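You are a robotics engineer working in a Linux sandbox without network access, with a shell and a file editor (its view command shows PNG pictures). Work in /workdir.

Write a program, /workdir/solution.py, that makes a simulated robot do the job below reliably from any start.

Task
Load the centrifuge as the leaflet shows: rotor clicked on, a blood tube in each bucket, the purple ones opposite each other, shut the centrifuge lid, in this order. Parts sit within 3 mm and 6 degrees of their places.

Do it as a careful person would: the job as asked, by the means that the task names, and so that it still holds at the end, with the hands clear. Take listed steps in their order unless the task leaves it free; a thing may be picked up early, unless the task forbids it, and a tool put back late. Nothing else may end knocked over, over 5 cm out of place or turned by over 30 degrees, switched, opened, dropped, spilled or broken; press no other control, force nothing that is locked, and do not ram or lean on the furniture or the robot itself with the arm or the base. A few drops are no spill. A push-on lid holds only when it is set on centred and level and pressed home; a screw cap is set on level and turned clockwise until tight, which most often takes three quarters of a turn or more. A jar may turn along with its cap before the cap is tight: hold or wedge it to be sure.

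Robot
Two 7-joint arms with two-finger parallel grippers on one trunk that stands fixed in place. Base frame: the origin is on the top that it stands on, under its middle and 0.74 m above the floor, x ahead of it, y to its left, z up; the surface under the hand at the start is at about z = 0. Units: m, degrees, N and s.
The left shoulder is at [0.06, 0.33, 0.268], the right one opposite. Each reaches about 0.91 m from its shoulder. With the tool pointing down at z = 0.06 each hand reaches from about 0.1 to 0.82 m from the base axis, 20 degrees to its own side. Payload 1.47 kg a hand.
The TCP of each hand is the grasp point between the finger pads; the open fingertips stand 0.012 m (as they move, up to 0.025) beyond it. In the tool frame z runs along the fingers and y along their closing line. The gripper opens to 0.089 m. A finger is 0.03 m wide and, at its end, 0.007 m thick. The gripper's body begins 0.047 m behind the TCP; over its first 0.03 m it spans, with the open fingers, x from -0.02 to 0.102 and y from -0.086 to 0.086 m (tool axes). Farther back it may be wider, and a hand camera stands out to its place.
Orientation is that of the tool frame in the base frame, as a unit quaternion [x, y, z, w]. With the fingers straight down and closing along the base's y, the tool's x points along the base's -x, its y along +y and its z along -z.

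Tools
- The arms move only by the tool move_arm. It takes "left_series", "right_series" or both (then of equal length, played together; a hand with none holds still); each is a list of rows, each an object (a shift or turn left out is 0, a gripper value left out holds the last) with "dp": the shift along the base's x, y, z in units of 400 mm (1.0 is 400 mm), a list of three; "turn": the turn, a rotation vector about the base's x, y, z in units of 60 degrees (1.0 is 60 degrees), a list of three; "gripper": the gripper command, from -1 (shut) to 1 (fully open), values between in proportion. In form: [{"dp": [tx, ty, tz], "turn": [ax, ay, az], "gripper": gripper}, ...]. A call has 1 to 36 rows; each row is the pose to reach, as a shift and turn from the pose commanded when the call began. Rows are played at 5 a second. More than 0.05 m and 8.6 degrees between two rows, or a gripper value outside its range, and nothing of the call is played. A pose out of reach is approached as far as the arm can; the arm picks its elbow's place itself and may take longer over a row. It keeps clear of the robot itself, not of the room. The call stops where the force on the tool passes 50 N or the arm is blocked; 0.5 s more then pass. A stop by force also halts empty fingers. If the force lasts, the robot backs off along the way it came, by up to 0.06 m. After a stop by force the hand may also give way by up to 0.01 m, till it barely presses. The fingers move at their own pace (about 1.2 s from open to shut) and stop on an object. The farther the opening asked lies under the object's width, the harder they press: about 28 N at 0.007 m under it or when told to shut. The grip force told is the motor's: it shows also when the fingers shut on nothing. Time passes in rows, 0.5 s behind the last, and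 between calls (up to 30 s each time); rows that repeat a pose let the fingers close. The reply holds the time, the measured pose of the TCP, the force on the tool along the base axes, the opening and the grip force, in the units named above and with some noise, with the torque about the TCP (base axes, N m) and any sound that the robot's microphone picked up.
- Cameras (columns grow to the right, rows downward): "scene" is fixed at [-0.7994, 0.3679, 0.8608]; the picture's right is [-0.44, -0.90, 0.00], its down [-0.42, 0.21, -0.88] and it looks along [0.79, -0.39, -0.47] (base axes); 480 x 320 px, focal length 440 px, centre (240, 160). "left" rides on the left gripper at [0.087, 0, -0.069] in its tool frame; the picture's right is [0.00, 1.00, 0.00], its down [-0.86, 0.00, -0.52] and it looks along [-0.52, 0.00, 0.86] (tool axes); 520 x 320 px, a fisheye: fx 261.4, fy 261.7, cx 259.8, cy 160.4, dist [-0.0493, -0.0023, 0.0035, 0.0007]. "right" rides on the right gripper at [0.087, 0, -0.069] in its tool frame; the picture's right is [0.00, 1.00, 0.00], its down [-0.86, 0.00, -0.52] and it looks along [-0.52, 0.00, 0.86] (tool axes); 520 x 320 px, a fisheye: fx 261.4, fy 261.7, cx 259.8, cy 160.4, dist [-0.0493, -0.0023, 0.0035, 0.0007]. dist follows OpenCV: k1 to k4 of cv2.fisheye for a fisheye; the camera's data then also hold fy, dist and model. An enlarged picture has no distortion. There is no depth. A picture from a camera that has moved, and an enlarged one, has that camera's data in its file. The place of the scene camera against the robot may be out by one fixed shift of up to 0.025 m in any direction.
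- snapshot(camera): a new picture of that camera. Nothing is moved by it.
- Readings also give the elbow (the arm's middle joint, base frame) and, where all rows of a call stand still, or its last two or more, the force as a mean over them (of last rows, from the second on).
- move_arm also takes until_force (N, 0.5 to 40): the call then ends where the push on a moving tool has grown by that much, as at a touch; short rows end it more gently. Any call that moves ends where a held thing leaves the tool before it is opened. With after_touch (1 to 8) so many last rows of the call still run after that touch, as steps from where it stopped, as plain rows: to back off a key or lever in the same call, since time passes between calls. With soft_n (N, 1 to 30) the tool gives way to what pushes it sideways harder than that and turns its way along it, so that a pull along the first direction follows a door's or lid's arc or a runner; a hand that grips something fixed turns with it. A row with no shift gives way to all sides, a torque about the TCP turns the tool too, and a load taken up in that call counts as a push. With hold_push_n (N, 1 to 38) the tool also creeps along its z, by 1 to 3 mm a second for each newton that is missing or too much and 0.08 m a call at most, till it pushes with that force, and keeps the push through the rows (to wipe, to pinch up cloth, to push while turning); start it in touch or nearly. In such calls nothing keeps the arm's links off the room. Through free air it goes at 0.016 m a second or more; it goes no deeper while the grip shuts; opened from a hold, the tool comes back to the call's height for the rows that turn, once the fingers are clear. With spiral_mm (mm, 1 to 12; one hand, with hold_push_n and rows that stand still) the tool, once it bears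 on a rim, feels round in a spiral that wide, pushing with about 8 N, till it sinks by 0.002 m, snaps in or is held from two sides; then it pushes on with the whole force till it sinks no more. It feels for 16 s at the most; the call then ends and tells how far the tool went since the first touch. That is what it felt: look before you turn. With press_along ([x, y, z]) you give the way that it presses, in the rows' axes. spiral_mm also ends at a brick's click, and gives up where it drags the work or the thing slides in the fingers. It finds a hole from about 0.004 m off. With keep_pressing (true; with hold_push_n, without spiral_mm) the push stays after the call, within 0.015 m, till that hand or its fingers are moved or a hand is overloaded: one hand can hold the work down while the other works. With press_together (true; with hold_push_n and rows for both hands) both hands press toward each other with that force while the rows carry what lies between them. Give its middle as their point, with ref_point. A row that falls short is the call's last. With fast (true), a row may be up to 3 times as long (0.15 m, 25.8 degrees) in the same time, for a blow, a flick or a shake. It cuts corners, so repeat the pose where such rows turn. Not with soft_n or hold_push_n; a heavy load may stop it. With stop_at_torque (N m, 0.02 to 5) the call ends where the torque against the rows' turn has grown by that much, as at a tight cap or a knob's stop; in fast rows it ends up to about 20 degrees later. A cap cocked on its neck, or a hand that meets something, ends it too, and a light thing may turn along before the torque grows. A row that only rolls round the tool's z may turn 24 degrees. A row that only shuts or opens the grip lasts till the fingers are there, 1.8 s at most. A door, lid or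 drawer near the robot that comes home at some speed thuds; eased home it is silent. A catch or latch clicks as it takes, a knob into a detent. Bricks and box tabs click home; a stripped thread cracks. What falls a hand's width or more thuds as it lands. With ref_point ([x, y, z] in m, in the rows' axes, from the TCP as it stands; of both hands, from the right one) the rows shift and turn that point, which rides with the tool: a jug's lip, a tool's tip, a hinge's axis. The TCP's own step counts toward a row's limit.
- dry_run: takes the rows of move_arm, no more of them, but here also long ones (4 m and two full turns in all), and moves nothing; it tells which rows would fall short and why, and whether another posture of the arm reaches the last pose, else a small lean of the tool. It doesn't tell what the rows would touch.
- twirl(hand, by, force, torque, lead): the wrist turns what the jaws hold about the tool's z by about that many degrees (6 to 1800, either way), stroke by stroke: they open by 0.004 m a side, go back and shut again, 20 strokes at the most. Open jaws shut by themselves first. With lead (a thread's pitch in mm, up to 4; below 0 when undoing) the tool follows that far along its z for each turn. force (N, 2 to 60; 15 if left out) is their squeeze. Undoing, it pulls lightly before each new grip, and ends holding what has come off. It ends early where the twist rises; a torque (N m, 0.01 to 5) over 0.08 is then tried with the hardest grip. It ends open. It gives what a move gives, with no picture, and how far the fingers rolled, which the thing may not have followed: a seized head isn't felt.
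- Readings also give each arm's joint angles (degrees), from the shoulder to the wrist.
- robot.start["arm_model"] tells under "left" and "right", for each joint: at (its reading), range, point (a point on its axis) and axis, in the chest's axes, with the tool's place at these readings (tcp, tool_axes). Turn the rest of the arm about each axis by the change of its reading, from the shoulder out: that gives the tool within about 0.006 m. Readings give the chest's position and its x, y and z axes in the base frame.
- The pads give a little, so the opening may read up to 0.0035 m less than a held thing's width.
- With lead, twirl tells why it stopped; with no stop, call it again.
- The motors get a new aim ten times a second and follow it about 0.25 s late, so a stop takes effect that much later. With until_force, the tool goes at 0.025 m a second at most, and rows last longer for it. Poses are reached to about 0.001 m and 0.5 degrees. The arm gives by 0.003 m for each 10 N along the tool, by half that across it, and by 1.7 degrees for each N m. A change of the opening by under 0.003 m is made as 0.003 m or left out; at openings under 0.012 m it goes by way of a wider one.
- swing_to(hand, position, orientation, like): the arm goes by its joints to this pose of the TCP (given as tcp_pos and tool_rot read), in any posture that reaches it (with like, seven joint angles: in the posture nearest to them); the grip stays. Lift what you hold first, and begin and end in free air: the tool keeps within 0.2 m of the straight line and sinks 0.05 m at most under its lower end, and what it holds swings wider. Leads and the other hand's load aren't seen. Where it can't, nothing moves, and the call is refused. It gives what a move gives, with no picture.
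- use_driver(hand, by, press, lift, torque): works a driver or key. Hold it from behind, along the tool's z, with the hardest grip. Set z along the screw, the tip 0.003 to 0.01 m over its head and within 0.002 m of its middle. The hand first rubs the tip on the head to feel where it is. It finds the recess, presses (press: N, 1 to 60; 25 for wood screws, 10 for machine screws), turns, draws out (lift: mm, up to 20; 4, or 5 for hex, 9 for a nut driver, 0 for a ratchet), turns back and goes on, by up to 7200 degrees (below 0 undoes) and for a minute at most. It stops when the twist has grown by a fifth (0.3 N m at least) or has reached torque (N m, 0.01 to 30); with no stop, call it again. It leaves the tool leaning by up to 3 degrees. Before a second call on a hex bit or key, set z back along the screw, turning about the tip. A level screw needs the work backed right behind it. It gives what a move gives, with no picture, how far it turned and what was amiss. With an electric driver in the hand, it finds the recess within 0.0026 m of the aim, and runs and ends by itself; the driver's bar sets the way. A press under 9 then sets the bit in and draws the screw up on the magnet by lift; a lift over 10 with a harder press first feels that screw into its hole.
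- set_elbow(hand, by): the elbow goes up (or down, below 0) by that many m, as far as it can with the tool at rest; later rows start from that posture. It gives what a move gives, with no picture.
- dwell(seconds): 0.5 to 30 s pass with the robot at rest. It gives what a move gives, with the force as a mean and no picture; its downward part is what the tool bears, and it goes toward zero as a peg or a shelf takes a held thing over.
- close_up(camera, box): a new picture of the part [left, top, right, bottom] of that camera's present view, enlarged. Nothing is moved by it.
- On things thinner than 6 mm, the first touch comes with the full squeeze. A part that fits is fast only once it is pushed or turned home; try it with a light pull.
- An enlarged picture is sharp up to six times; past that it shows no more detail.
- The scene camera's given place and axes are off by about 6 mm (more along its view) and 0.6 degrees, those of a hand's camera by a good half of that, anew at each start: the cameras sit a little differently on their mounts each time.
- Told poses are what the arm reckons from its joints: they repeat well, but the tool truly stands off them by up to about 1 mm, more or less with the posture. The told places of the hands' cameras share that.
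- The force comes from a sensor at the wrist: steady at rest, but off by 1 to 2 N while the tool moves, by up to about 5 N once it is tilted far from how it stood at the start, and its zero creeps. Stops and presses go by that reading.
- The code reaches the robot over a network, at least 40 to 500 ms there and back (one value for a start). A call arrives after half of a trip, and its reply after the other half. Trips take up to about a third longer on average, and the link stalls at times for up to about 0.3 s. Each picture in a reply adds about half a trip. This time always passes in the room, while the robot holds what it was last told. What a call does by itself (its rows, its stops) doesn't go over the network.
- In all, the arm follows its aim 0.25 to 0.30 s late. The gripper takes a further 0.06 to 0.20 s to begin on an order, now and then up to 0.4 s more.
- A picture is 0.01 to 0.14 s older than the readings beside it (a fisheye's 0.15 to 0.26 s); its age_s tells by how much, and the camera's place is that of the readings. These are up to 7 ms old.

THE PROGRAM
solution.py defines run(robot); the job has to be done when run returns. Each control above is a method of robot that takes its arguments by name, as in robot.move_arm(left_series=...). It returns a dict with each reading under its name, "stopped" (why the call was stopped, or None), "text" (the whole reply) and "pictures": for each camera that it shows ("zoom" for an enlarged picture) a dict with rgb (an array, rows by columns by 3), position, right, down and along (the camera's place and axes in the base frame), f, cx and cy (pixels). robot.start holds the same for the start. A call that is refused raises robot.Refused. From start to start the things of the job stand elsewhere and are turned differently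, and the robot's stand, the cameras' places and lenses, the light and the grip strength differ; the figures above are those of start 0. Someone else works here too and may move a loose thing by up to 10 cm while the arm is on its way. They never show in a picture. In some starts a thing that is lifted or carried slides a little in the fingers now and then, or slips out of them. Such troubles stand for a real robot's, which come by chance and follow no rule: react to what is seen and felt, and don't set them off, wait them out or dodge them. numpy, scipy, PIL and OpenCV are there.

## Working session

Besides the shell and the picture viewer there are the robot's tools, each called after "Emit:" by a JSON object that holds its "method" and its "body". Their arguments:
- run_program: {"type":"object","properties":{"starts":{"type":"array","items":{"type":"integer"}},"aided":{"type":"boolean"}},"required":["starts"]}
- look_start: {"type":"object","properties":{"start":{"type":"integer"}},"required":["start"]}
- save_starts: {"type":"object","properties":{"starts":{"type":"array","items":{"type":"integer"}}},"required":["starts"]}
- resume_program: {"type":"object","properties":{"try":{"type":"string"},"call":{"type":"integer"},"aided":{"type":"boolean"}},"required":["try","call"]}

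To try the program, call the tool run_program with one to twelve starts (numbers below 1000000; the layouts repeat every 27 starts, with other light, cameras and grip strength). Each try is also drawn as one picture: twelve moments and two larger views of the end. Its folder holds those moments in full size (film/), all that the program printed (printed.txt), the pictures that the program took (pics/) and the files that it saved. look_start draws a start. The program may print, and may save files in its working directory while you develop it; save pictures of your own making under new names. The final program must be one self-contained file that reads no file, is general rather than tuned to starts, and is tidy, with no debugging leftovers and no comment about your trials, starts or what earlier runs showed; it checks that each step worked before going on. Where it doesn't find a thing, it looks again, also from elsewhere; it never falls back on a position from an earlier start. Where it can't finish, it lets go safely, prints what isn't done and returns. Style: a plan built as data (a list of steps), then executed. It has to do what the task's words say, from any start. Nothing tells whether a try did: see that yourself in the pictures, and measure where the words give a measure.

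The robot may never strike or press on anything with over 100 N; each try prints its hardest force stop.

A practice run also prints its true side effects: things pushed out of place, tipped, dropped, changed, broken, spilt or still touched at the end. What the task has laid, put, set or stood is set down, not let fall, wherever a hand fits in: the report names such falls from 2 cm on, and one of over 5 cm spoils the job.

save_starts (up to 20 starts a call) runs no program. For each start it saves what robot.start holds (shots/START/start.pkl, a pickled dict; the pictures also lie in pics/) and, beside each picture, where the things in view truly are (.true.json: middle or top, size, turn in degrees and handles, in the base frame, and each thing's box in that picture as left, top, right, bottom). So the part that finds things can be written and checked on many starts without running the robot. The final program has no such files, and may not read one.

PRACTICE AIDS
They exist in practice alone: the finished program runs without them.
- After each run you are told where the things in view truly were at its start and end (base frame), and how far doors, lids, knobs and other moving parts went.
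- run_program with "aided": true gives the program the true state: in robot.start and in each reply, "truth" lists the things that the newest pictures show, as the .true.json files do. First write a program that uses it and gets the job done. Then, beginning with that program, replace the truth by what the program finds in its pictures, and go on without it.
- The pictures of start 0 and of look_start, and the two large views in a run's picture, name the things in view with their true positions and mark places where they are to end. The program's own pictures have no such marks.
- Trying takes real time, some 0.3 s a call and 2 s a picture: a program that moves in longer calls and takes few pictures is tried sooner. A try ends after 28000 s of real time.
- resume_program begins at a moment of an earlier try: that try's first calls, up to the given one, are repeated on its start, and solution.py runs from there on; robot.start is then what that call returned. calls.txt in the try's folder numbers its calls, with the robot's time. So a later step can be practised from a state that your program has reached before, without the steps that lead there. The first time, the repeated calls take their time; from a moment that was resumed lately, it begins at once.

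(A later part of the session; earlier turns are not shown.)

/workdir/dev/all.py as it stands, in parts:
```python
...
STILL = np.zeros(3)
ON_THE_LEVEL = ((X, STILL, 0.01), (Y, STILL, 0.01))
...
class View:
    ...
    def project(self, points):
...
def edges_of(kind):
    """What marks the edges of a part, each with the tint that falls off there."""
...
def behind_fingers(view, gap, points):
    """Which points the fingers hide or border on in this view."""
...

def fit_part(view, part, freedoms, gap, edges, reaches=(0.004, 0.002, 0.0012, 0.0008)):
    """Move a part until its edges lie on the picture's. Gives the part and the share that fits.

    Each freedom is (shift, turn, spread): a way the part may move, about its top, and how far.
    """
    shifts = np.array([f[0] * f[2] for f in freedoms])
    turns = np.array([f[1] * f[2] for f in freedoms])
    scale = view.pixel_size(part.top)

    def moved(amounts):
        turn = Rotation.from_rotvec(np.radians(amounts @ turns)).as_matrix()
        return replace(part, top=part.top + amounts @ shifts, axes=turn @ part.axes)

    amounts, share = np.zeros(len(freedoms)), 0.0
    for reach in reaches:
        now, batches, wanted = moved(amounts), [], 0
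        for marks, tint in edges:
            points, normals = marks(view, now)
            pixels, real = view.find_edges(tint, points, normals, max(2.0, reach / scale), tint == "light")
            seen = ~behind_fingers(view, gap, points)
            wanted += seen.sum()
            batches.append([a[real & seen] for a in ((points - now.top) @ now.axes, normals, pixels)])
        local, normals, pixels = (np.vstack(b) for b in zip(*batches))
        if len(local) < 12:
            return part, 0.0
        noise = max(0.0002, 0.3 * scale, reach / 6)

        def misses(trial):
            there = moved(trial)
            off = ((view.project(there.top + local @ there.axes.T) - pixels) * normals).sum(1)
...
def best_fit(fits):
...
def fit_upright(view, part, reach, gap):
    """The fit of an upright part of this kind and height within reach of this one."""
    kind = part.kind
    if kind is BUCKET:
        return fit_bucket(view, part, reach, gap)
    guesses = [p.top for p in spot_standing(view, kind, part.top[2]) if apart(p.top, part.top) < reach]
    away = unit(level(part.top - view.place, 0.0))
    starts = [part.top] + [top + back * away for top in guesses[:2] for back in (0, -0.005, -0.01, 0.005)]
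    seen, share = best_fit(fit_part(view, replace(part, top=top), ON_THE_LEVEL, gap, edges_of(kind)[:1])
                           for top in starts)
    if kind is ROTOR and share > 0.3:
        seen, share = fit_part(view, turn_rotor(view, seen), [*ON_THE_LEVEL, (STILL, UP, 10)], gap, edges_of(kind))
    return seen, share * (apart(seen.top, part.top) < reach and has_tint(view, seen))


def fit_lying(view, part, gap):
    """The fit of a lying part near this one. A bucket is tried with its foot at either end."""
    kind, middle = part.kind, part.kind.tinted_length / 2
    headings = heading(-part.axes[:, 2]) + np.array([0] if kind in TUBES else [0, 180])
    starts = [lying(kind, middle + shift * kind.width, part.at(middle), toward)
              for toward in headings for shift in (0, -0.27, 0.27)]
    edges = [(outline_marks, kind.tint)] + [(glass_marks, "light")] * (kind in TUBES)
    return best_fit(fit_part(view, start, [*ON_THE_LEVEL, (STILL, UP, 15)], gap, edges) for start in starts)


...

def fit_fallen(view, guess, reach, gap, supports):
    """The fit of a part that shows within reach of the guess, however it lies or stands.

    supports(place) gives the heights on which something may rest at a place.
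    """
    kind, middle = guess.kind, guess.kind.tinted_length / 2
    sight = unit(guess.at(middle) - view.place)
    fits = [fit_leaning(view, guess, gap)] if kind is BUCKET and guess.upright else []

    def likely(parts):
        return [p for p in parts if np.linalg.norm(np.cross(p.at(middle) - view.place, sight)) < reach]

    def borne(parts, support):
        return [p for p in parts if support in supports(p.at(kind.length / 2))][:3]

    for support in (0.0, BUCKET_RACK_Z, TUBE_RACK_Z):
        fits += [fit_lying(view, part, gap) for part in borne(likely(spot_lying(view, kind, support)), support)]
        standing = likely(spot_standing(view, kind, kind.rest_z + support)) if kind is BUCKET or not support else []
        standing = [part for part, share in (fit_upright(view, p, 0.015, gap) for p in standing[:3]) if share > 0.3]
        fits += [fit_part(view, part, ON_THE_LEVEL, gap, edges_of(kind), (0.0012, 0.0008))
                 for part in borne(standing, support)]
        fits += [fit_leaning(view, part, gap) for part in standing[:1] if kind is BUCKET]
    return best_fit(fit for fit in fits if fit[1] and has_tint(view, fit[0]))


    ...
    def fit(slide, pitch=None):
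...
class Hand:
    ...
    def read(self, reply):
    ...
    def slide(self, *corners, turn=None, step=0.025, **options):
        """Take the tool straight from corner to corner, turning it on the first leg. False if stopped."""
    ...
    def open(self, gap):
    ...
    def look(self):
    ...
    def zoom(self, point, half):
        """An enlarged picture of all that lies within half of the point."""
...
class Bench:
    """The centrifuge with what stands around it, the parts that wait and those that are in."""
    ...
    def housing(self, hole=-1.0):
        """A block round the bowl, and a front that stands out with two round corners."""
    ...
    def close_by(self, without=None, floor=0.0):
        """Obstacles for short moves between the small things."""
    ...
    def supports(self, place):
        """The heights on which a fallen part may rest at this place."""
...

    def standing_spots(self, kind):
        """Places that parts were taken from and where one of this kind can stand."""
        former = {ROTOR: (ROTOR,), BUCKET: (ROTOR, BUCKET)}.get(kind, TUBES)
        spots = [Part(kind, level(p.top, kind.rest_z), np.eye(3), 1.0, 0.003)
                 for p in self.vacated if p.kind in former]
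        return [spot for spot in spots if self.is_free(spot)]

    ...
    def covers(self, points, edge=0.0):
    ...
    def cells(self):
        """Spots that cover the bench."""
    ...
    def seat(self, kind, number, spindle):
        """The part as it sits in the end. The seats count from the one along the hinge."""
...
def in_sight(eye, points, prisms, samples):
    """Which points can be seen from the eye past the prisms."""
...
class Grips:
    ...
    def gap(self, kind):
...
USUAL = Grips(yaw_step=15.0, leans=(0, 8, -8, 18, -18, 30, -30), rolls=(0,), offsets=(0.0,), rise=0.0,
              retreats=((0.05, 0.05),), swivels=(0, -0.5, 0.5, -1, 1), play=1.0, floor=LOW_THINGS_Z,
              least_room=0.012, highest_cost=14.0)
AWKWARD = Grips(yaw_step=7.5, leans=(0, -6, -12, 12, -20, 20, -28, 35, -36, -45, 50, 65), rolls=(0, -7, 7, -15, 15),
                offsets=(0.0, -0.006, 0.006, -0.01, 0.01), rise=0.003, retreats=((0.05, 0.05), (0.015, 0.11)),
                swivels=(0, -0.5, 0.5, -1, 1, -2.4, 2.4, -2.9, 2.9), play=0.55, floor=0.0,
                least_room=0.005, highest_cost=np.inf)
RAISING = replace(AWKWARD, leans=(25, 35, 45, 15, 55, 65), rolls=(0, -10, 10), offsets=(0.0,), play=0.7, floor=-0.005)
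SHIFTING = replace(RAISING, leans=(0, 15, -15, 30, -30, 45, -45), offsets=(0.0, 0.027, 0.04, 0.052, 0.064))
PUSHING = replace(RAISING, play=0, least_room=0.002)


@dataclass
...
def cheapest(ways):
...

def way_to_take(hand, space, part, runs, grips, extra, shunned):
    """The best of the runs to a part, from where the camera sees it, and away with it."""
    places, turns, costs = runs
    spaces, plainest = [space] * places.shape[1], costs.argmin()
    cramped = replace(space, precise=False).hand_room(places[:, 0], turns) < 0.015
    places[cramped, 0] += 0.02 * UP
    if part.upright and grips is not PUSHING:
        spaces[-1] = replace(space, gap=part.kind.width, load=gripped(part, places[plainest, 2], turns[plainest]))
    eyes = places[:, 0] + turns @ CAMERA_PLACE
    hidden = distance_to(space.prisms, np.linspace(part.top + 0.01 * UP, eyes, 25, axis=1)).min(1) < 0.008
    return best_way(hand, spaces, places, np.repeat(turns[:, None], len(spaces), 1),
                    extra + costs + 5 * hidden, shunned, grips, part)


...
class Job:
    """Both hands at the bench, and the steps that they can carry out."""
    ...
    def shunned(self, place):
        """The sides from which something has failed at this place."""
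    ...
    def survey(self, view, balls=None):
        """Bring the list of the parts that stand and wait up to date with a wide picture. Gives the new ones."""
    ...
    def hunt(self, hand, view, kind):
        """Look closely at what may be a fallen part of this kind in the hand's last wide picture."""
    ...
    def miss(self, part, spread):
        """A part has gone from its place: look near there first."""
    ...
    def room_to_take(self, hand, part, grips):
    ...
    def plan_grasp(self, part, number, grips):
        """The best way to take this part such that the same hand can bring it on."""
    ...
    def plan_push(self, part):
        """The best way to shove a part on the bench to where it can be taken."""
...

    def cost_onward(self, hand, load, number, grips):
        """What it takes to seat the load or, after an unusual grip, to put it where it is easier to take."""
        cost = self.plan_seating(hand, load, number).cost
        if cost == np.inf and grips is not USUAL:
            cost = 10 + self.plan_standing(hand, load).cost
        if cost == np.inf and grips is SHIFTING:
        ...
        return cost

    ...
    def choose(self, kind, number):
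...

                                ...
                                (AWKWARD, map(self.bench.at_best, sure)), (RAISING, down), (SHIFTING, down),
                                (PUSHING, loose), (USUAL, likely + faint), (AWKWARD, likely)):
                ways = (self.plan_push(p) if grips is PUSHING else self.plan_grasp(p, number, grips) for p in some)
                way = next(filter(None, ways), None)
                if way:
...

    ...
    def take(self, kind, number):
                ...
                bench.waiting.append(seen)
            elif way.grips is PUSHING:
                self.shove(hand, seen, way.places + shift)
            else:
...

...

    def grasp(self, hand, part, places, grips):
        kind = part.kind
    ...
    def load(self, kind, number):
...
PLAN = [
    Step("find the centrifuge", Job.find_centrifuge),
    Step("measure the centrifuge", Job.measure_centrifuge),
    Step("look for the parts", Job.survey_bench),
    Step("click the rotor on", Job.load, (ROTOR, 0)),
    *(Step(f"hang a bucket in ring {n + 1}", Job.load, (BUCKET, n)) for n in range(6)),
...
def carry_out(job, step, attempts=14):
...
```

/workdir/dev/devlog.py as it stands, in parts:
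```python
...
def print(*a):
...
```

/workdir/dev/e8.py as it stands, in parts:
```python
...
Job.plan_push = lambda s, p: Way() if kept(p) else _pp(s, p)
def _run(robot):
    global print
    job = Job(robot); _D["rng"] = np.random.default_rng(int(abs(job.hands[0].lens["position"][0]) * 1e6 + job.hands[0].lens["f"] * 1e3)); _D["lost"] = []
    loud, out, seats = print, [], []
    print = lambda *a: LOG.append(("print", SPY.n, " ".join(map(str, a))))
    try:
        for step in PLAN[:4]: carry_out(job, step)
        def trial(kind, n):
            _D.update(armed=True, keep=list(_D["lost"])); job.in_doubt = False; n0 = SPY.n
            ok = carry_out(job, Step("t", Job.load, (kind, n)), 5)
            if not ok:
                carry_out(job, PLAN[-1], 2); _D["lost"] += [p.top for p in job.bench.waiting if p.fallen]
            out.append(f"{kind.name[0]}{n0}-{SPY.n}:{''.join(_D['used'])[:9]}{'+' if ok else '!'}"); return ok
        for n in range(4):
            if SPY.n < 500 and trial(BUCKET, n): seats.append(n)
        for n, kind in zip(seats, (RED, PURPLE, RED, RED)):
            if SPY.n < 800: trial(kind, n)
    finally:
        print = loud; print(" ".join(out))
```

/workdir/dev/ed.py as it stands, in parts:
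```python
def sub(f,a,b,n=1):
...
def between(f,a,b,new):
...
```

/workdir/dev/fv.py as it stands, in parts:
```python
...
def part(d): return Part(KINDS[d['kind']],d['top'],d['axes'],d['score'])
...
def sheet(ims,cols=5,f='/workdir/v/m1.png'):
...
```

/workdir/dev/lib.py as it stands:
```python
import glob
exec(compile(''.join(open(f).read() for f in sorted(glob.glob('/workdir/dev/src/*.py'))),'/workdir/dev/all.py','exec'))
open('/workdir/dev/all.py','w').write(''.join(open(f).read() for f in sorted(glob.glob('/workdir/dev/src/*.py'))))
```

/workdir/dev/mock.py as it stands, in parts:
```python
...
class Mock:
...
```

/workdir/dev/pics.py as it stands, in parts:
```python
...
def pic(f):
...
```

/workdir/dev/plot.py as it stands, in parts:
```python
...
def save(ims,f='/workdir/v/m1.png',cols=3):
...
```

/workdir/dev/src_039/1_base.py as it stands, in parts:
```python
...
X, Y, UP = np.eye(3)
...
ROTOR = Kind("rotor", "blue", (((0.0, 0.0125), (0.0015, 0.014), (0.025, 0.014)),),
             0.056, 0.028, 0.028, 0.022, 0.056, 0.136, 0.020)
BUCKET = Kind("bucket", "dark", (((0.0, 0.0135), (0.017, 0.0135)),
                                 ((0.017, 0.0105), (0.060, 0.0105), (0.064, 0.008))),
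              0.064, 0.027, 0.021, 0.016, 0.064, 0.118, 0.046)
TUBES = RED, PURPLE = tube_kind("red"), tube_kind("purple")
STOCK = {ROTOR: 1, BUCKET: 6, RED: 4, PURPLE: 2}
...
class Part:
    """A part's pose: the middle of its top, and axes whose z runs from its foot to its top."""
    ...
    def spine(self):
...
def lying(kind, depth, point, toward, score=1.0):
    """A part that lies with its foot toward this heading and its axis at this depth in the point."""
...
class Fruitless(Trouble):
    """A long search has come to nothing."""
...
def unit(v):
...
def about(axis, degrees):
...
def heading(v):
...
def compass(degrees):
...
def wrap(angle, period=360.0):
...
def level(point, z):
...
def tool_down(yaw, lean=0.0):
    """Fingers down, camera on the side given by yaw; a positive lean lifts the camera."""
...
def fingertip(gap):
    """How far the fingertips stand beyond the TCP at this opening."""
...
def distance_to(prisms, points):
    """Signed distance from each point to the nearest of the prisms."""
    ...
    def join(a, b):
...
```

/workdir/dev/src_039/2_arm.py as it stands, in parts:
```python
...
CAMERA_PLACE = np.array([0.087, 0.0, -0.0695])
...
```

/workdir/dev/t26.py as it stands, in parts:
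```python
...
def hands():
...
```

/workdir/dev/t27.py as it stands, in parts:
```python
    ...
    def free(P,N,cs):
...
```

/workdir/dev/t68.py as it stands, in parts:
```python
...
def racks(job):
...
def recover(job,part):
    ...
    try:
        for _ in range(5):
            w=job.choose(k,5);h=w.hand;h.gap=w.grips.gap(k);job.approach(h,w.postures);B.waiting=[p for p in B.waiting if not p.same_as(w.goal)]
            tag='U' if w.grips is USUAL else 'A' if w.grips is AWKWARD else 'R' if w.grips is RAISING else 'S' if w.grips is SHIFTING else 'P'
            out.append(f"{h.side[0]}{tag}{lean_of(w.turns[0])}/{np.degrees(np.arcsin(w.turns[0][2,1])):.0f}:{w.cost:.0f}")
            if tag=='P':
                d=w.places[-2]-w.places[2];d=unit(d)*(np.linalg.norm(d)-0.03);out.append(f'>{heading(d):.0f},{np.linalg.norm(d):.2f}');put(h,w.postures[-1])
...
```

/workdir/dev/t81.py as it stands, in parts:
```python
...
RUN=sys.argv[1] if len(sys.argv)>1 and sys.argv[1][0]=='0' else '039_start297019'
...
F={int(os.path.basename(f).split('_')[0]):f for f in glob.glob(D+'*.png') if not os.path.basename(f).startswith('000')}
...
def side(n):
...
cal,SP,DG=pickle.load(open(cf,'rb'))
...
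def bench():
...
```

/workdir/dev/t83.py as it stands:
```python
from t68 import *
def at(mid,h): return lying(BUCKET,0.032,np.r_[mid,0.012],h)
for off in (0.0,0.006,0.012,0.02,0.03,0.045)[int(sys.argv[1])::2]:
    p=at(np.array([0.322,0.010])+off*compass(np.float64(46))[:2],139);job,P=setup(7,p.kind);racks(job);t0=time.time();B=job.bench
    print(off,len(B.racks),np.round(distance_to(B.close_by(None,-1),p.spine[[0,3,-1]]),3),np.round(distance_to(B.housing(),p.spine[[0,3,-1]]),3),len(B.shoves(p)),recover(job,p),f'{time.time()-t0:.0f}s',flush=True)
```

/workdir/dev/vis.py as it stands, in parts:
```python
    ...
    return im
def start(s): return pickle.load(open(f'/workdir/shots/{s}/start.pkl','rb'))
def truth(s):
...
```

```bash
cd /workdir/dev; cat > /tmp/e.py <<'E'
from ed import *
sub(1,'''(((0.0, 0.0135), (0.017, 0.0135)),
                                 ((0.017, 0.0105), (0.060, 0.0105), (0.064, 0.008))),''','''(((0.0, 0.0132), (0.016, 0.0132)),
                                 ((0.016, 0.0102), (0.060, 0.0102), (0.064, 0.0077))),''')
sub(3,'''def fit_part(view, part, freedoms, gap, edges, reaches=(0.004, 0.002, 0.0012, 0.0008)):
    """Move a part until its edges lie on the picture's. Gives the part and the share that fits.

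    Each freedom is (shift, turn, spread): a way the part may move, about its top, and how far.
''','''def fit_part(view, part, freedoms, gap, edges, reaches=(0.004, 0.002, 0.0012, 0.0008), screens=()):
    """Move a part until its edges lie on the picture's. Gives the part and the share that fits.

    Each freedom is (shift, turn, spread): a way the part may move, about its top, and how far.
    Up to half of the edges may be hidden by the screens without counting against it.
''')
sub(3,'''            seen = ~behind_fingers(view, gap, points)
            wanted += seen.sum()
''','''            free = ~behind_fingers(view, gap, points)
            seen = free & in_sight(view.place, points, screens, 70) if screens else free
            wanted += max(seen.sum(), free.sum() / 2)
''')
between(3,'def fit_lying(','def fit_fallen(','''def refit_lying(view, part, gap, screens=()):
    """The fit of a part that lies much as this one does."""
    edges = [(outline_marks, part.kind.tint)] + [(glass_marks, "light")] * (part.kind in TUBES)
    return fit_part(view, part, [*ON_THE_LEVEL, (STILL, UP, 15)], gap, edges, screens=screens)


def fit_lying(view, part, gap):
    """The fit of a lying part near this one. A bucket is tried with its foot at either end."""
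    kind, middle = part.kind, part.kind.tinted_length / 2
    headings = heading(-part.axes[:, 2]) + np.array([0] if kind in TUBES else [0, 180])
    return best_fit(refit_lying(view, lying(kind, middle + shift * kind.width, part.at(middle), toward), gap)
                    for toward in headings for shift in (0, -0.27, 0.27))


def fit_leaning(view, bucket, gap, supports):
    """The fit of a bucket that leans on something, with its mouth near this one's."""
    def borne(foot):
        return -0.008 < foot[2] < max(supports(foot), default=-1.0) + 0.016

    freedoms = [(shift, STILL, 0.01) for shift in np.eye(3)] + [(STILL, axis, 15) for axis in (X, Y)]
    leans = [bucket.axes] + [about(axis, tilt) for axis in compass(np.arange(0.0, 360.0, 45)) for tilt in (18, 38)]
    fits = [fit_part(view, replace(bucket, axes=axes), freedoms, gap, edges_of(BUCKET)) for axes in leans]
    return best_fit(fit for fit in fits if fit[0].upright and borne(fit[0].at(BUCKET.length)))


''')
sub(3,'[fit_leaning(view, guess, gap)]','[fit_leaning(view, guess, gap, supports)]')
sub(3,'[fit_leaning(view, part, gap) for','[fit_leaning(view, part, gap, supports) for')
sub(5,'''    def standing_spots(''','''    def rolls(self, part):
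        """The directions in which a lying part rolls more into the open."""
        prisms, across = self.close_by(part, -1.0) + self.housing(), unit(np.cross(UP, part.axes[:, 2]))

        def room(shift):
            return np.minimum(distance_to(prisms, part.spine + shift), 0.06).mean()

        return [way for way in (across, -across)
                if room(0.02 * way) > room(STILL) + 0.004 and self.covers(part.top + 0.1 * way, 0.06)]

    def standing_spots(''')
sub(6,'''PUSHING = replace(RAISING, play=0, least_room=0.002)
''','''PUSHING = replace(RAISING, play=0, least_room=0.002)
ROLLING = replace(PUSHING, rolls=tuple(range(-40, 41, 10)), offsets=(0.03, 0.042, 0.054), least_room=0.003)
''')
sub(6,'''def way_to_take(''','''def runs_to_roll(part, ways):
    """The same for shut fingers that bear on a lying part with an edge of their tips, and draw it along."""
    tries = product(ways, (0, 180), ROLLING.rolls, ROLLING.offsets, (0.003, 0.006, 0.009, 0.013))
    ways, sides, rolls, depths, overhangs = (np.array(column) for column in zip(*tries))
    turns = np.array([tool_down(heading(way) + side) @ about(X, roll) for way, side, roll in zip(ways, sides, rolls)])
    edge = part.at(depths[:, None]) + part.kind.girth / 2 * UP + (0.015 - overhangs[:, None]) * ways
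    at = edge + 0.007 * np.sign(turns[:, 2:, 1]) * turns[:, :, 1] - fingertip(0) * turns[:, :, 2]
    near, end = at + 0.04 * UP + 0.008 * ways, at + 0.04 * ways
    places = np.stack([level(near, 0.135), near, at, end, level(end, 0.16)], 1)
    return places, turns, 600 * (0.013 - overhangs) + np.abs(rolls) / 30


def way_to_take(''')
sub(6,'''    eyes = places[:, 0] + turns @ CAMERA_PLACE
    hidden = distance_to(space.prisms, np.linspace(part.top + 0.01 * UP, eyes, 25, axis=1)).min(1) < 0.008
''','''    eyes = places[:, 0] + turns @ CAMERA_PLACE
    hidden = np.mean([distance_to(space.prisms, np.linspace(point + 0.01 * UP, eyes, 25, axis=1)).min(1) < 0.008
                      for point in part.spine[:1 if part.upright else None:3]], 0)
''')
sub(7,'''    def cost_onward(''','''    def plan_roll(self, part):
        """The best way to roll a part off something that leaves the fingers no room behind it."""
        ways = self.bench.rolls(part) if part.top[2] < 0.025 else []
        return cheapest(way_to_take(hand, self.room_to_take(hand, part, ROLLING), part, runs_to_roll(part, ways),
                                    ROLLING, 0, self.shunned(part.top)) for hand in self.workers if ways)

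    def cost_onward(''')
sub(7,'''(PUSHING, loose), (USUAL, likely + faint), (AWKWARD, likely)):
                ways = (self.plan_push(p) if grips is PUSHING else self.plan_grasp(p, number, grips) for p in some)
''','''(PUSHING, loose), (ROLLING, down), (USUAL, likely + faint), (AWKWARD, likely)):
                ways = (self.plan_push(p) if grips is PUSHING else self.plan_roll(p) if grips is ROLLING
                        else self.plan_grasp(p, number, grips) for p in some)
''')
sub(7,'''        kind = part.kind
        if part.fallen:
            view = hand.zoom(part.at(kind.length / 2), 0.08)
            seen, share = fit_fallen(view, part, 0.04, hand.gap, self.bench.supports)
''','''        kind, bench = part.kind, self.bench
        if part.fallen:
            view, screens = hand.zoom(part.at(kind.length / 2), 0.08), [*bench.screens(), *bench.racks.values()]
            in_place = [] if part.upright else [refit_lying(view, part, hand.gap, screens)]
            seen, share = best_fit([*in_place, fit_fallen(view, part, 0.04, hand.gap, bench.supports)])
''')
between(7,'            elif way.grips is PUSHING:','    def grasp(','''            elif way.grips.play:
                self.grasp(hand, seen, way.places + shift, way.grips)
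                return hand
            else:
                self.shove(hand, seen, way.places + shift, way.grips)
        raise Fruitless(f"no {kind.name} could be taken where it seemed to be")

    def shove(self, hand, part, places, grips):
        """Slide or roll a part along the bench with shut fingers, gently, and look where it has got to."""
        over, *stops, clear = places
        hand.slide(over)
        if grips is ROLLING:
            near, at, end = stops
            hand.slide(near, at - 0.005 * UP, step=0.002, until_force=2)
            hand.slide(*level(np.array([hand.place, end]), hand.place[2] - 0.001), step=0.004, until_force=10)
        else:
            for stop in stops:
                if not hand.slide(stop, step=0.002, until_force=5):
                    break
        hand.slide(level(hand.place, clear[2]))
        hand.open(USUAL.gap(part.kind))
        self.failures.append((part.top, hand.turn))
        self.miss(replace(part, top=hand.place), 0.1)
        self.hunt(hand, hand.look(), part.kind)

''')
E
PYTHONPATH=. python3 /tmp/e.py; sed -n 138,158p src/1_base.py; sed -n 1,50p src/2_arm.py | grep -n -A22 "def hand_balls"
sed -i "s/'S' if w.grips is SHIFTING else 'P'/'S' if w.grips is SHIFTING else 'O' if w.grips is ROLLING else 'P'/; s/            if tag=='P':/            if tag=='O':\n                d=w.places[3]-w.places[2];tip=w.places[2]+fingertip(0)*w.turns[2][:,2];o=0.015-(tip-w.goal.top)@unit(d);out.append(f'o{o*1000:.0f}');put(h,w.postures[-1]);B.waiting.append(replace(w.goal,top=w.goal.top+o*unit(d)));continue\n            if tag=='P':/; s/for _ in range(5):/for _ in range(7):/" t68.py
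python3 t83.py 0 & python3 t83.py 1; wait
```

```text
    return (angle + period / 2) % period - period / 2


def level(point, z):
    return point * np.array([1, 1, 0]) + np.multiply.outer(z, UP)


def apart(a, b):
    return float(np.hypot(a[0] - b[0], a[1] - b[1]))


def tool_down(yaw, lean=0.0):
    """Fingers down, camera on the side given by yaw; a positive lean lifts the camera."""
    return about(UP, yaw) @ np.diag([1.0, -1.0, -1.0]) @ about(Y, lean)


def fingertip(gap):
    """How far the fingertips stand beyond the TCP at this opening."""
    return float(np.interp(gap, [0.0, 0.03, 0.055, 0.089], [0.025, 0.0235, 0.0205, 0.012]))


35:def hand_balls(gap, load):
36-    """Balls (x, y, z, radius, precision) that cover the hand and its load, in the tool's frame.
37-
38-    What is placed precisely may pass closer: on a straight move its clearance counts that much more.
39-    """
40-    tip = fingertip(gap)
41-    joint = np.array([gap / 2 + 0.008, tip - 0.043])
42-    knuckle = np.array([0.047 + 0.36 * gap, -0.031 - 0.37 * gap])
43-    balls = [(0.058, 0, -0.105, 0.018, 2), (-0.037, 0, -0.1, 0.027, 2)]
44-    for s in (-1, 1):
45-        balls += [(0.093, s * 0.007, -0.08, 0.019, 2.5)]
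46-        balls += [(x, s * (gap / 2 + 0.003), tip - 0.005, 0.005, 4) for x in (-0.011, 0, 0.011)]
47-        balls += [(x, s * (gap / 2 + 0.005), tip - 0.02, 0.008, 4) for x in (-0.008, 0.008)]
48-        balls += [(0, s * y, z, r, 3) for (y, z), r in zip(np.linspace(joint, knuckle, 3), (0.013, 0.011, 0.01))]
49-        balls += [(0, s * 0.012, -0.066, 0.024, 2), (0, s * 0.034, -0.064, 0.024, 2),
50-                  (0, s * 0.022, -0.103, 0.033, 2), (0, s * 0.01, -0.138, 0.04, 1.5),
0.006 2 [0.022 0.016 0.016] [0.029 0.061 0.093] 18 lO0/0:5 o13 rP-33/26:9 >105,0.06 rS-15/0:23 lay-15 rR45/0:9 seat-42 22s
0.0 2 [0.018 0.01  0.01 ] [0.029 0.061 0.092] 18 lO0/0:8 o6 lO0/0:4 o13 rP-33/26:9 >105,0.06 rS-15/0:23 lay-15 rR45/0:9 seat-42 28s
0.02 2 [0.033 0.03  0.03 ] [0.033 0.063 0.094] 19 rP-33/26:10 >105,0.06 rS-15/0:23 lay-15 rR45/0:9 seat-42 15s
0.012 2 [0.027 0.022 0.022] [0.03  0.062 0.093] 18 lO0/0:2 o13 rS-15/-10:28 lay-15 rR45/0:9 seat-42 14s
0.045 2 [0.045 0.055 0.055] [0.045 0.071 0.1  ] 18 rS-15/0:26 lay-15 rR45/0:9 seat-42 6s
0.03 2 [0.037 0.04  0.04 ] [0.037 0.066 0.096] 16 rS-15/-10:27 lay-15 rR45/0:9 seat-42 4s
```

```bash
cd /workdir/runs/039_start297007; ls film; sed -n '196,240p' calls.txt | tr '\n' ';'; python3 -c "
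from PIL import Image
im=Image.open('film.png');print(im.size);w,h=im.size;im.crop((0,int(h*0.55),w,h)).save('/workdir/v/m2.png')"; sed -n 1,60p /workdir/dev/mock.py
```

```text
00_0s.png
01_46s.png
02_82s.png
03_137s.png
04_214s.png
05_297s.png
06_462s.png
07_625s.png
08_785s.png
09_972s.png
10_1158s.png
11_1397s.png
196 305.8 s move_arm;197 307.8 s swing_to;198 310.3 s swing_to;199 310.4 s close_up;200 313.3 s move_arm;201 316.1 s swing_to;202 317.1 s swing_to;203 317.3 s snapshot;204 317.7 s close_up;205 318.4 s close_up;206 319.3 s close_up;207 321.8 s swing_to;208 321.9 s snapshot;209 323.2 s close_up;210 324.0 s close_up;211 329.1 s swing_to;212 329.1 s snapshot;213 330.2 s close_up;214 336.9 s swing_to;215 337.0 s snapshot;216 342.7 s swing_to;217 345.0 s swing_to;218 347.1 s swing_to;219 348.6 s swing_to;220 348.7 s snapshot;221 349.5 s close_up;222 350.7 s close_up;223 351.3 s close_up;224 356.9 s move_arm;225 358.7 s swing_to;226 358.8 s snapshot;227 359.2 s close_up;228 359.8 s close_up;229 360.2 s close_up;230 364.6 s swing_to;231 364.6 s snapshot;232 365.8 s close_up;233 370.9 s swing_to;234 373.5 s swing_to;235 373.6 s snapshot;236 378.9 s swing_to;237 379.0 s snapshot;238 380.2 s close_up;239 383.8 s move_arm;240 387.6 s swing_to;(1280, 1000)
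"""offline planner test: perception replaced by the truth, motion by ideal kinematics"""
import sys,time; sys.path.insert(0,'/workdir/dev')
from lib import *
import vis
class Mock:
    class Refused(Exception): pass
    def __init__(s,start): s.start=start; s.swings=0; s.travel=0
def fake(job):
    def swing(h,q):
        job.robot.swings+=1; job.robot.travel+=np.degrees(np.abs(q-h.posture).max())
        p,r=h.linkage.tool(q[None]);h.place,h.turn,h.posture=p[0],r[0],q;h.aim=(p[0],r[0]);h.stopped=None;return True
    for h in job.hands: h.swing=lambda q,h=h:swing(h,q)
def put(h,q):
    p,r=h.linkage.tool(q[None]);h.place,h.turn,h.posture=p[0],r[0],q
def lean_of(R): return round(float(np.degrees(np.arcsin(R[2,0]))))
def trial(s,seed=None):
    d=vis.start(s);c,r,b=vis.cframe(s);c=c+0.012*b;T=vis.truth(s)
    job=Job(Mock(d));fake(job);B=job.bench=Bench(c,heading(r));out=[];t0=time.process_time()
    for hand in sorted(job.hands,key=lambda h:apart(h.linkage.shoulder,c)):
        P=rolls_over(hand,job.far_space(hand,job.column(job.other(hand))),c+RIM_Z*UP)
        if P is None: out.append(hand.side[0].upper()+'-');continue
        job.approach(hand,P);put(hand,P[-1]);hand.spindle=c;out.append(hand.side[0].upper()+str(round(np.degrees(np.arccos(-hand.turn[2,2]+-1e-9)))))
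    for t in T:
        k={'rotor':ROTOR,'bucket':BUCKET,'blood tube':RED}.get(t['name'])
        if k: B.waiting.append(Part(k,level(t['centre'],k.rest_z),np.eye(3),1.0))
    B.rotor_degrees=B.degrees
    def nosearch(*a): raise Trouble('unreachable '+str([p.top[:2].round(3) for p in B.waiting if p.kind is k]))
    job.search=nosearch
    for k in (ROTOR,BUCKET,RED):
        n=0
        for _ in range(10):
            if not [p for p in B.waiting if p.kind is k]: break
            try:
                w=job.choose(k,n);part=w.goal
                h=w.hand;h.gap=w.grips.gap(k);job.approach(h,w.postures);B.waiting.remove(part);h.gap=k.width
                if w.grips is USUAL: B.vacated.append(part)
                h.load=gripped(part,w.places[2],w.turns[2]);put(h,w.postures[-1])
                L=lean_of(w.turns[0]);out.append(f"{h.side[0].upper()}{w.cost:.1f}"+(f'/{L}' if L else ''))
                if w.grips is not USUAL: out.append(f"<yaw {heading(w.turns[0][:,0]):.0f} roll {np.degrees(np.arcsin(w.turns[0][2,1])):.0f} off {(w.places[2]-grip_pose(part,w.turns[2]))[:2].round(3)} lift {w.places[3,2]-w.places[2,2]:.3f} q {np.degrees(w.postures[2]).round()} room {job.room_to_take(h,part,w.grips).clearances(w.postures).min(0).round(3)}>")
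                v=job.plan_seating(h,h.load,n)
                if v: B.seated.append(v.goal);n+=1
                else: v=job.plan_standing(h,h.load);B.waiting.append(v.goal);out.append('park')
                job.approach(h,v.postures);h.load=None;put(h,v.postures[0])
            except Trouble as e:
                out.append(f'!!{e}')
                for h in job.hands: h.load=None
                if 'unreach' in str(e): break
        out.append('|')
    w=cheapest(job.plan_shutting(h) for h in job.workers)
    if np.isfinite(w.cost):
        try: job.approach(w.hand,w.postures)
        except Trouble as e: out.append(f'!!{e}')
        out.append(f'lid {w.hand.side[0]} {w.cost:.1f} {lean_of(w.turns[0])} {lean_of(w.turns[-1])}')
    else: out.append('!!lid')
    print(s,' '.join(out),'swings',job.robot.swings,round(job.robot.travel),f'cpu {time.process_time()-t0:.0f}',flush=True)
if __name__=='__main__':
    for s in (map(int,sys.argv[1:]) if sys.argv[1:] else range(27)): trial(s)
```

View /workdir/v/m2.png

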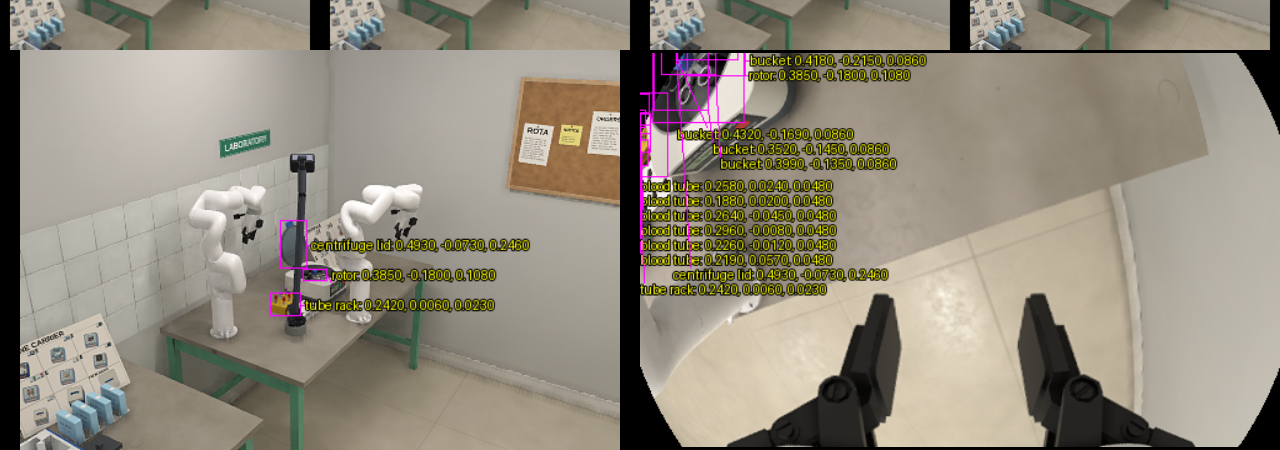

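Emit:
{"method": "save_starts", "body": {"starts": [297007,297019]}}

```text
shots/297007: start.pkl, pics/000_scene.true.json, pics/000_right.true.json, pics/000_left.true.json
shots/297019: start.pkl, pics/000_scene.true.json, pics/000_right.true.json, pics/000_left.true.json
```

```bash
cd /workdir/dev; cat > t88.py <<'E'
from t81 import *
ims=[]
for n in N:
    if int(sys.argv[2])<=n<=int(sys.argv[3]) and 'zoom' not in F[n]:
        im=pic(F[n])['rgb'].copy();cv2.putText(im,f'{n} {side(n)}',(4,16),0,0.5,(255,255,0));ims.append(im)
sheet(ims[:15],3)
E
python3 t88.py 039_start297007 195 330
```

```text
right [ 0.38351696 -0.18169181  0.        ] -46.21849528452812 0.8715083798882681
left [ 0.38693794 -0.18070161  0.        ] -45.47900453800872 0.8390177353342428
```

View /workdir/v/m1.png

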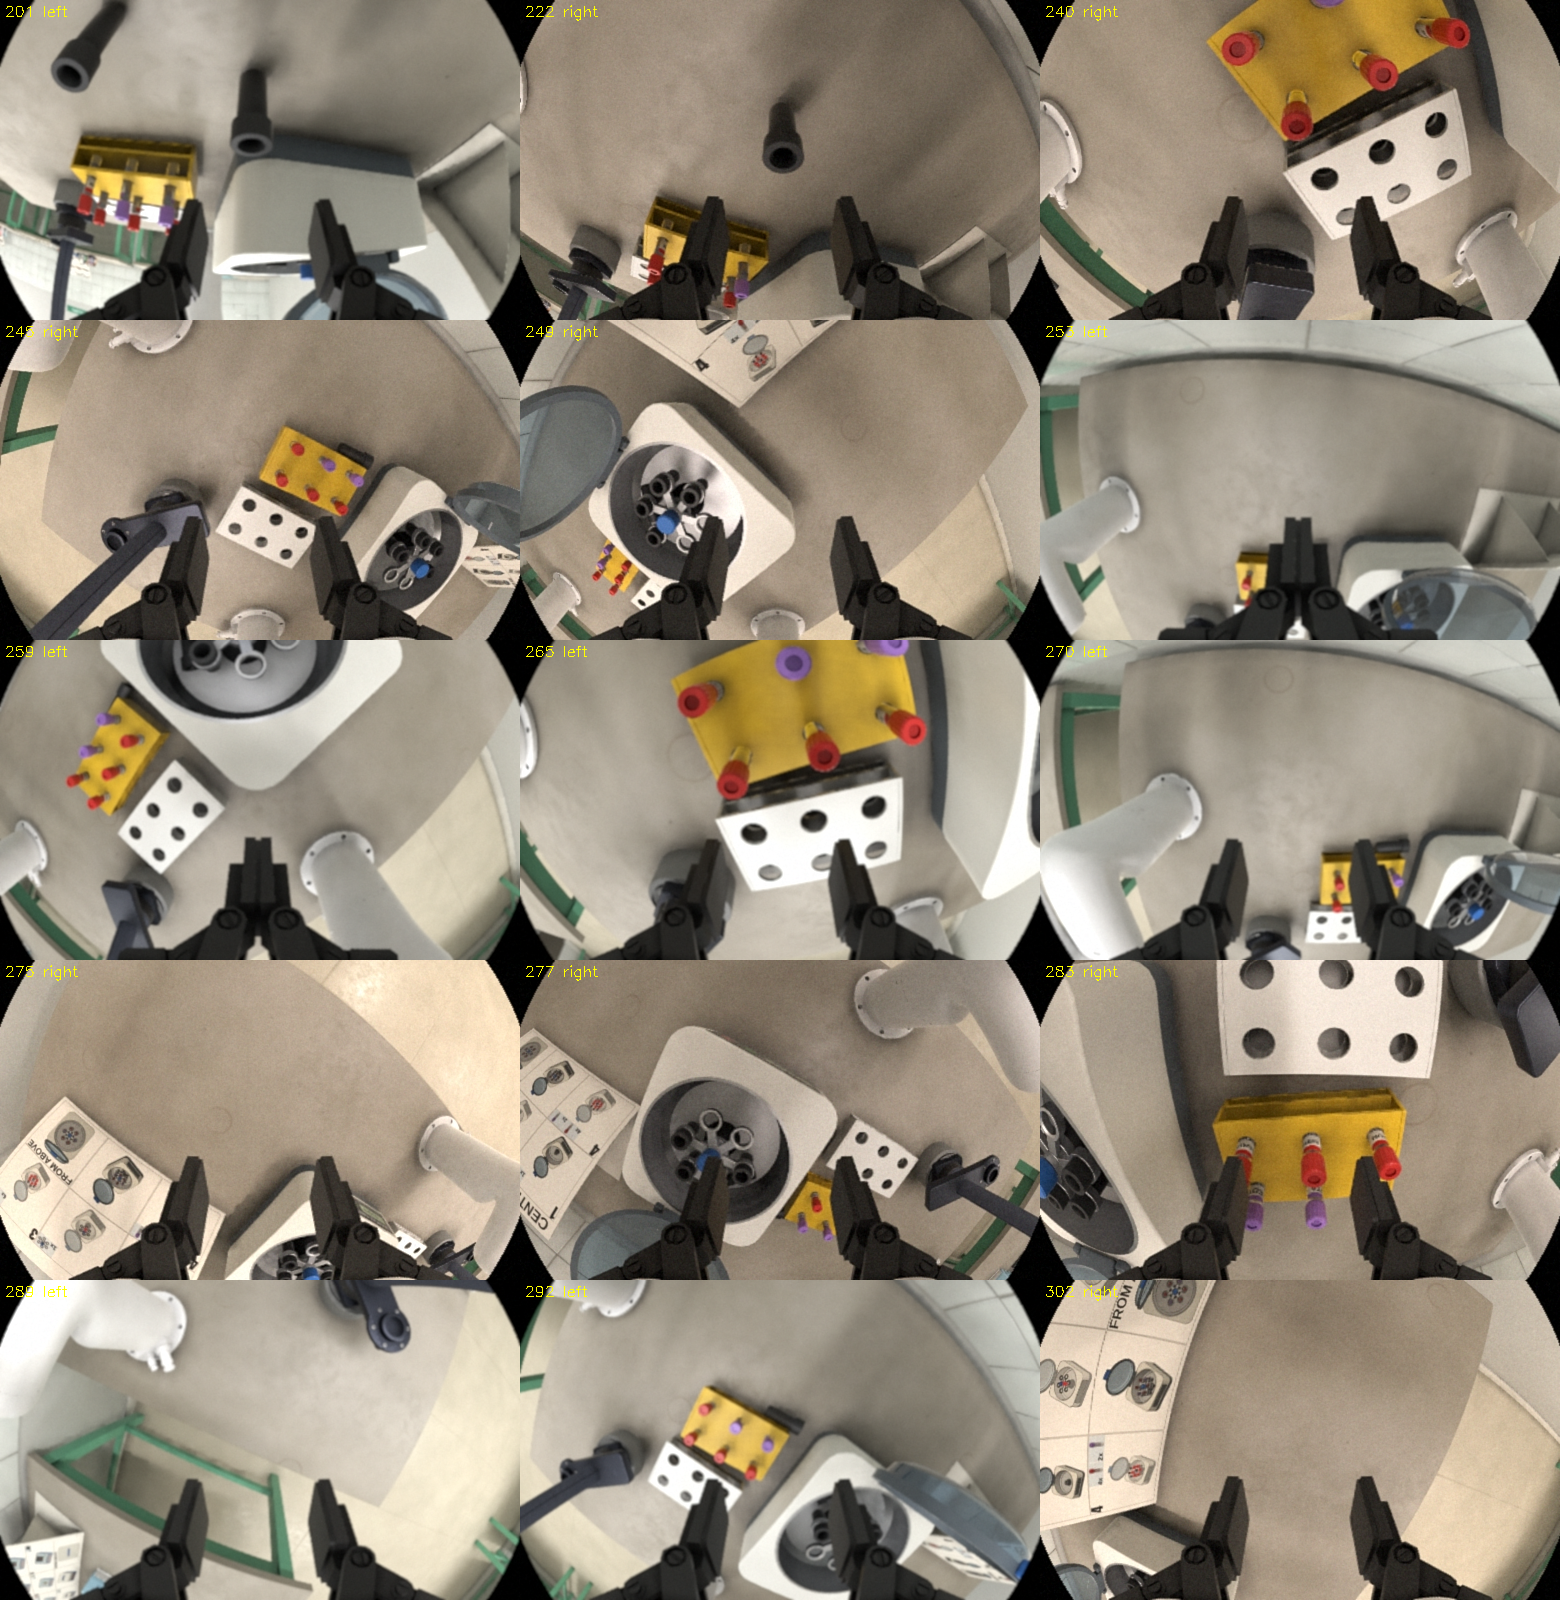

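```bash
cd /workdir/dev; cat > mkres.py <<'E'
"""mkres.py RUN lastpic nseated -> e9.py, a harness that resumes with the job's state rebuilt"""
from t81 import *
from mock import Mock
import base64,json
last,ns=int(sys.argv[2]),int(sys.argv[3]);s=RUN.split('start')[1]
st=pickle.load(open(f'/workdir/shots/{s}/start.pkl','rb'))
job=Job(Mock(st));B=job.bench=Bench(SP,DG);job.cells=B.cells();job.unseen=np.ones(len(job.cells))
far=np.array([[5,5,5,0.01]]);vac=[]
for n in N:
    if n<=last and 'zoom' not in F[n]: job.survey(view(n),far)
T={}
for f in glob.glob(f'/workdir/shots/{s}/pics/*.true.json'):
    j=json.load(open(f));j=j if isinstance(j,list) else j['things']
    for t in j:
        if t['name'] in('bucket','rotor'): T[tuple(np.round(t['centre'],3))]=t
vac=[(t['name'],np.array(t['centre'])) for t in T.values()]
best=(0,None)
for n in N:
    if 45<n<110 and 'zoom' in F[n]:
        v=view(n);seat=B.seat(ROTOR,0,cal[side(n)][2]);u=v.project(seat.top)
        if (abs(u-v.size/2)<v.size*0.3).all():
            seen,sh=fit_upright(v,seat,0.006,0.048)
            if sh>best[0]: best=(sh,DG+wrap(heading(seen.axes[:,0])-DG,60),n)
print(best,len(vac),list(B.racks),[(p.kind.name[:3],p.top[:2].round(3)) for p in B.waiting if p.kind in TUBES])
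for p in st['pictures'].values(): p['rgb']=np.zeros((320,520,3),np.uint8)
def plain(x): return {k:plain(v) for k,v in x.items()} if isinstance(x,dict) else [plain(v) for v in x] if isinstance(x,(list,tuple)) else x.tolist() if isinstance(x,(np.ndarray,np.generic)) else x
for p in st['pictures'].values(): del p['rgb']
data=dict(st={k:v for k,v in st.items() if k!='text'},cal=cal,sp=SP,dg=DG,rd=best[1],ns=ns,vac=vac,racks={str(z):r for z,r in B.racks.items()},tubes=[(p.kind.name,p.top,p.score,p.doubt) for p in B.waiting if p.kind in TUBES])
open('e9.py','w').write('\n_S='+repr(plain(data))+'''
def _run(robot):
    now, st = robot.start, _S["st"]
    for p in st["pictures"].values():
        p.update({k: np.array(v) for k, v in p.items() if isinstance(v, list)}); p["rgb"] = np.zeros((320, 520, 3), np.uint8)
    robot.start = st; job = Job(robot); K = {k.name: k for k in STOCK}
    B = job.bench = Bench(np.array(_S["sp"]), _S["dg"]); B.rotor_degrees = _S["rd"]
    r = robot.dwell(seconds=0.5)
    for h in job.hands:
        h.read(r); h.aim = h.place, h.turn; h.fix, h.white, h.spindle = (np.array(x) for x in _S["cal"][h.side][:3])
    job.last_hand = job.hands[0]; job.cells = B.cells()
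    job.unseen = np.where(np.linalg.norm(job.cells - B.spindle, axis=1) < 0.35, 1.0, 0.1)
    B.racks = {float(z): np.array(r) for z, r in _S["racks"].items()}
    B.waiting = [Part(K[n], np.array(t), np.eye(3), s, d) for n, t, s, d in _S["tubes"]]
    B.vacated = [Part(K[n], level(np.array(t), K[n].rest_z), np.eye(3), 1.0) for n, t in _S["vac"]]
    B.seated = [B.seat(ROTOR, 0, B.spindle)] + [B.seat(BUCKET, n, B.spindle) for n in range(_S["ns"])]
    print("done:", carry_out(job, PLAN[4 + _S["ns"]], 6))
''')
E
python3 mkres.py 039_start297007 239 4; cp e9.py e9a.py; python3 mkres.py 039_start297019 379 5; cp e9.py e9b.py; sed -n 159,168p src/1_base.py; ./build.sh dev dev/e9a.py
python3 - <<'E'
L=[l.split()[3] for l in open('/workdir/runs/039_start297019/calls.txt')]
s=''.join({'move_arm':'m','swing_to':'s','close_up':'Z','snapshot':'W','dry_run':'D'}[x] for x in L)
print(s.index('ZssWZmsssWZsWZmsssWZD')+1,s.index('DmmmmmmmmWZmsssssWZ')+10)
E
```

```text
(np.float64(0.8007662835249042), -46.55160366372891, 80) 7 [0.04, 0.046] [('red', array([ 0.224, -0.016])), ('red', array([0.183, 0.024])), ('red', array([0.218, 0.054])), ('red', array([ 0.266, -0.048])), ('pur', array([0.24 , 0.009])), ('pur', array([ 0.279, -0.016])), ('pur', array([0.237, 0.03 ])), ('red', array([ 0.249, -0.05 ])), ('pur', array([ 0.297, -0.012])), ('red', array([0.262, 0.071])), ('red', array([0.265, 0.01 ])), ('red', array([0.196, 0.036])), ('red', array([0.234, 0.075])), ('red', array([0.282, 0.02 ])), ('pur', array([0.313, 0.003])), ('pur', array([0.275, 0.032])), ('pur', array([0.259, 0.023]))]
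(np.float64(0.7604562737642585), -45.62849864815857, 65) 7 [0.04, 0.046] [('red', array([0.217, 0.095])), ('red', array([0.225, 0.026])), ('red', array([0.183, 0.059])), ('red', array([ 0.264, -0.001])), ('pur', array([0.255, 0.062])), ('pur', array([0.294, 0.032])), ('red', array([ 0.613, -0.262])), ('red', array([ 0.584, -0.252])), ('red', array([ 0.627, -0.292])), ('red', array([ 0.245, -0.016])), ('red', array([0.177, 0.043])), ('red', array([ 0.311, -0.32 ])), ('red', array([0.211, 0.014])), ('pur', array([0.273, 0.017]))]
def prism(centre, half, corner=0.0, axes=np.eye(3), hole=-1.0):
    """An obstacle: a box with round upright corners, perhaps with a round hole through it."""
    return np.r_[centre, half, corner, hole, np.asarray(axes).ravel()]


def rod(a, b, radius):
    a, b = np.asarray(a, float), np.asarray(b, float)
    axes = Rotation.align_vectors([unit(b - a)], [UP])[0].as_matrix()
    return prism((a + b) / 2, (radius, radius, np.linalg.norm(b - a) / 2), radius, axes)

2361 solution.py
206 330
```

Emit:
{"method": "resume_program", "body": {"try": "039_start297007", "call": 202}}

```text
start 297007: the program ran to its end; ended at 555 s after 144 calls; force stops 0; side effects: none; picture: runs/041_start297007/film.png
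truly, at the start (base frame, m): bucket middle [0.042, -0.2, 0.032], turned 55.0 degrees; bucket middle [0.083, -0.169, 0.032], turned 87.0 degrees; bucket middle [0.211, -0.134, 0.032], turned 57.0 degrees; bucket middle [0.383, 0.15, 0.032], turned 173.0 degrees; bucket middle [0.429, 0.041, 0.032], turned 98.0 degrees; bucket middle [0.126, 0.11, 0.032], turned -157.0 degrees; blood tube middle [0.258, 0.024, 0.048], turned -100.0 degrees; blood tube middle [0.188, 0.02, 0.048], turned -75.0 degrees; blood tube middle [0.264, -0.045, 0.048], turned -50.0 degrees; blood tube middle [0.296, -0.008, 0.048], turned -25.0 degrees; blood tube middle [0.226, -0.012, 0.048], turned 0.0 degrees; blood tube middle [0.219, 0.057, 0.048], turned 25.0 degrees; rotor middle [0.483, -0.457, 0.028], turned -46.0 degrees; centrifuge lid middle [0.493, -0.073, 0.246], turned to 100.0 degrees (shut 0.0, open 100.0)
truly, at the end (base frame, m): bucket middle [0.418, -0.215, 0.086], turned 114.0 degrees; bucket middle [0.432, -0.169, 0.086], turned -77.0 degrees; bucket middle [0.352, -0.145, 0.086], turned 89.0 degrees; bucket middle [0.339, -0.192, 0.086], turned -89.0 degrees; bucket middle [0.383, -0.113, 0.047], turned 111.0 degrees; bucket middle [0.399, -0.135, 0.086], turned 142.0 degrees; blood tube middle [0.258, 0.024, 0.048], turned -100.0 degrees; blood tube middle [0.188, 0.02, 0.048], turned -75.0 degrees; blood tube middle [0.264, -0.045, 0.048], turned -50.0 degrees; blood tube middle [0.296, -0.008, 0.048], turned -25.0 degrees; blood tube middle [0.226, -0.012, 0.048], turned 0.0 degrees; blood tube middle [0.219, 0.057, 0.048], turned 25.0 degrees; rotor middle [0.385, -0.18, 0.108], turned 14.0 degrees; centrifuge lid middle [0.493, -0.073, 0.246], turned to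 100.0 degrees (shut 0.0, open 100.0); centrifuge middle [0.378, -0.187, 0.067], turned -45.0 degrees; bucket rack middle [0.148, -0.071, 0.02], turned -45.0 degrees
truly, parts that move: centrifuge lid turns from 0 (shut) to 100 (open) degrees: 100 at the start, 100 to 100 on the way, 100 at the end
[144 555s] done: True
[144 555s] real 627s cpu 47s
```

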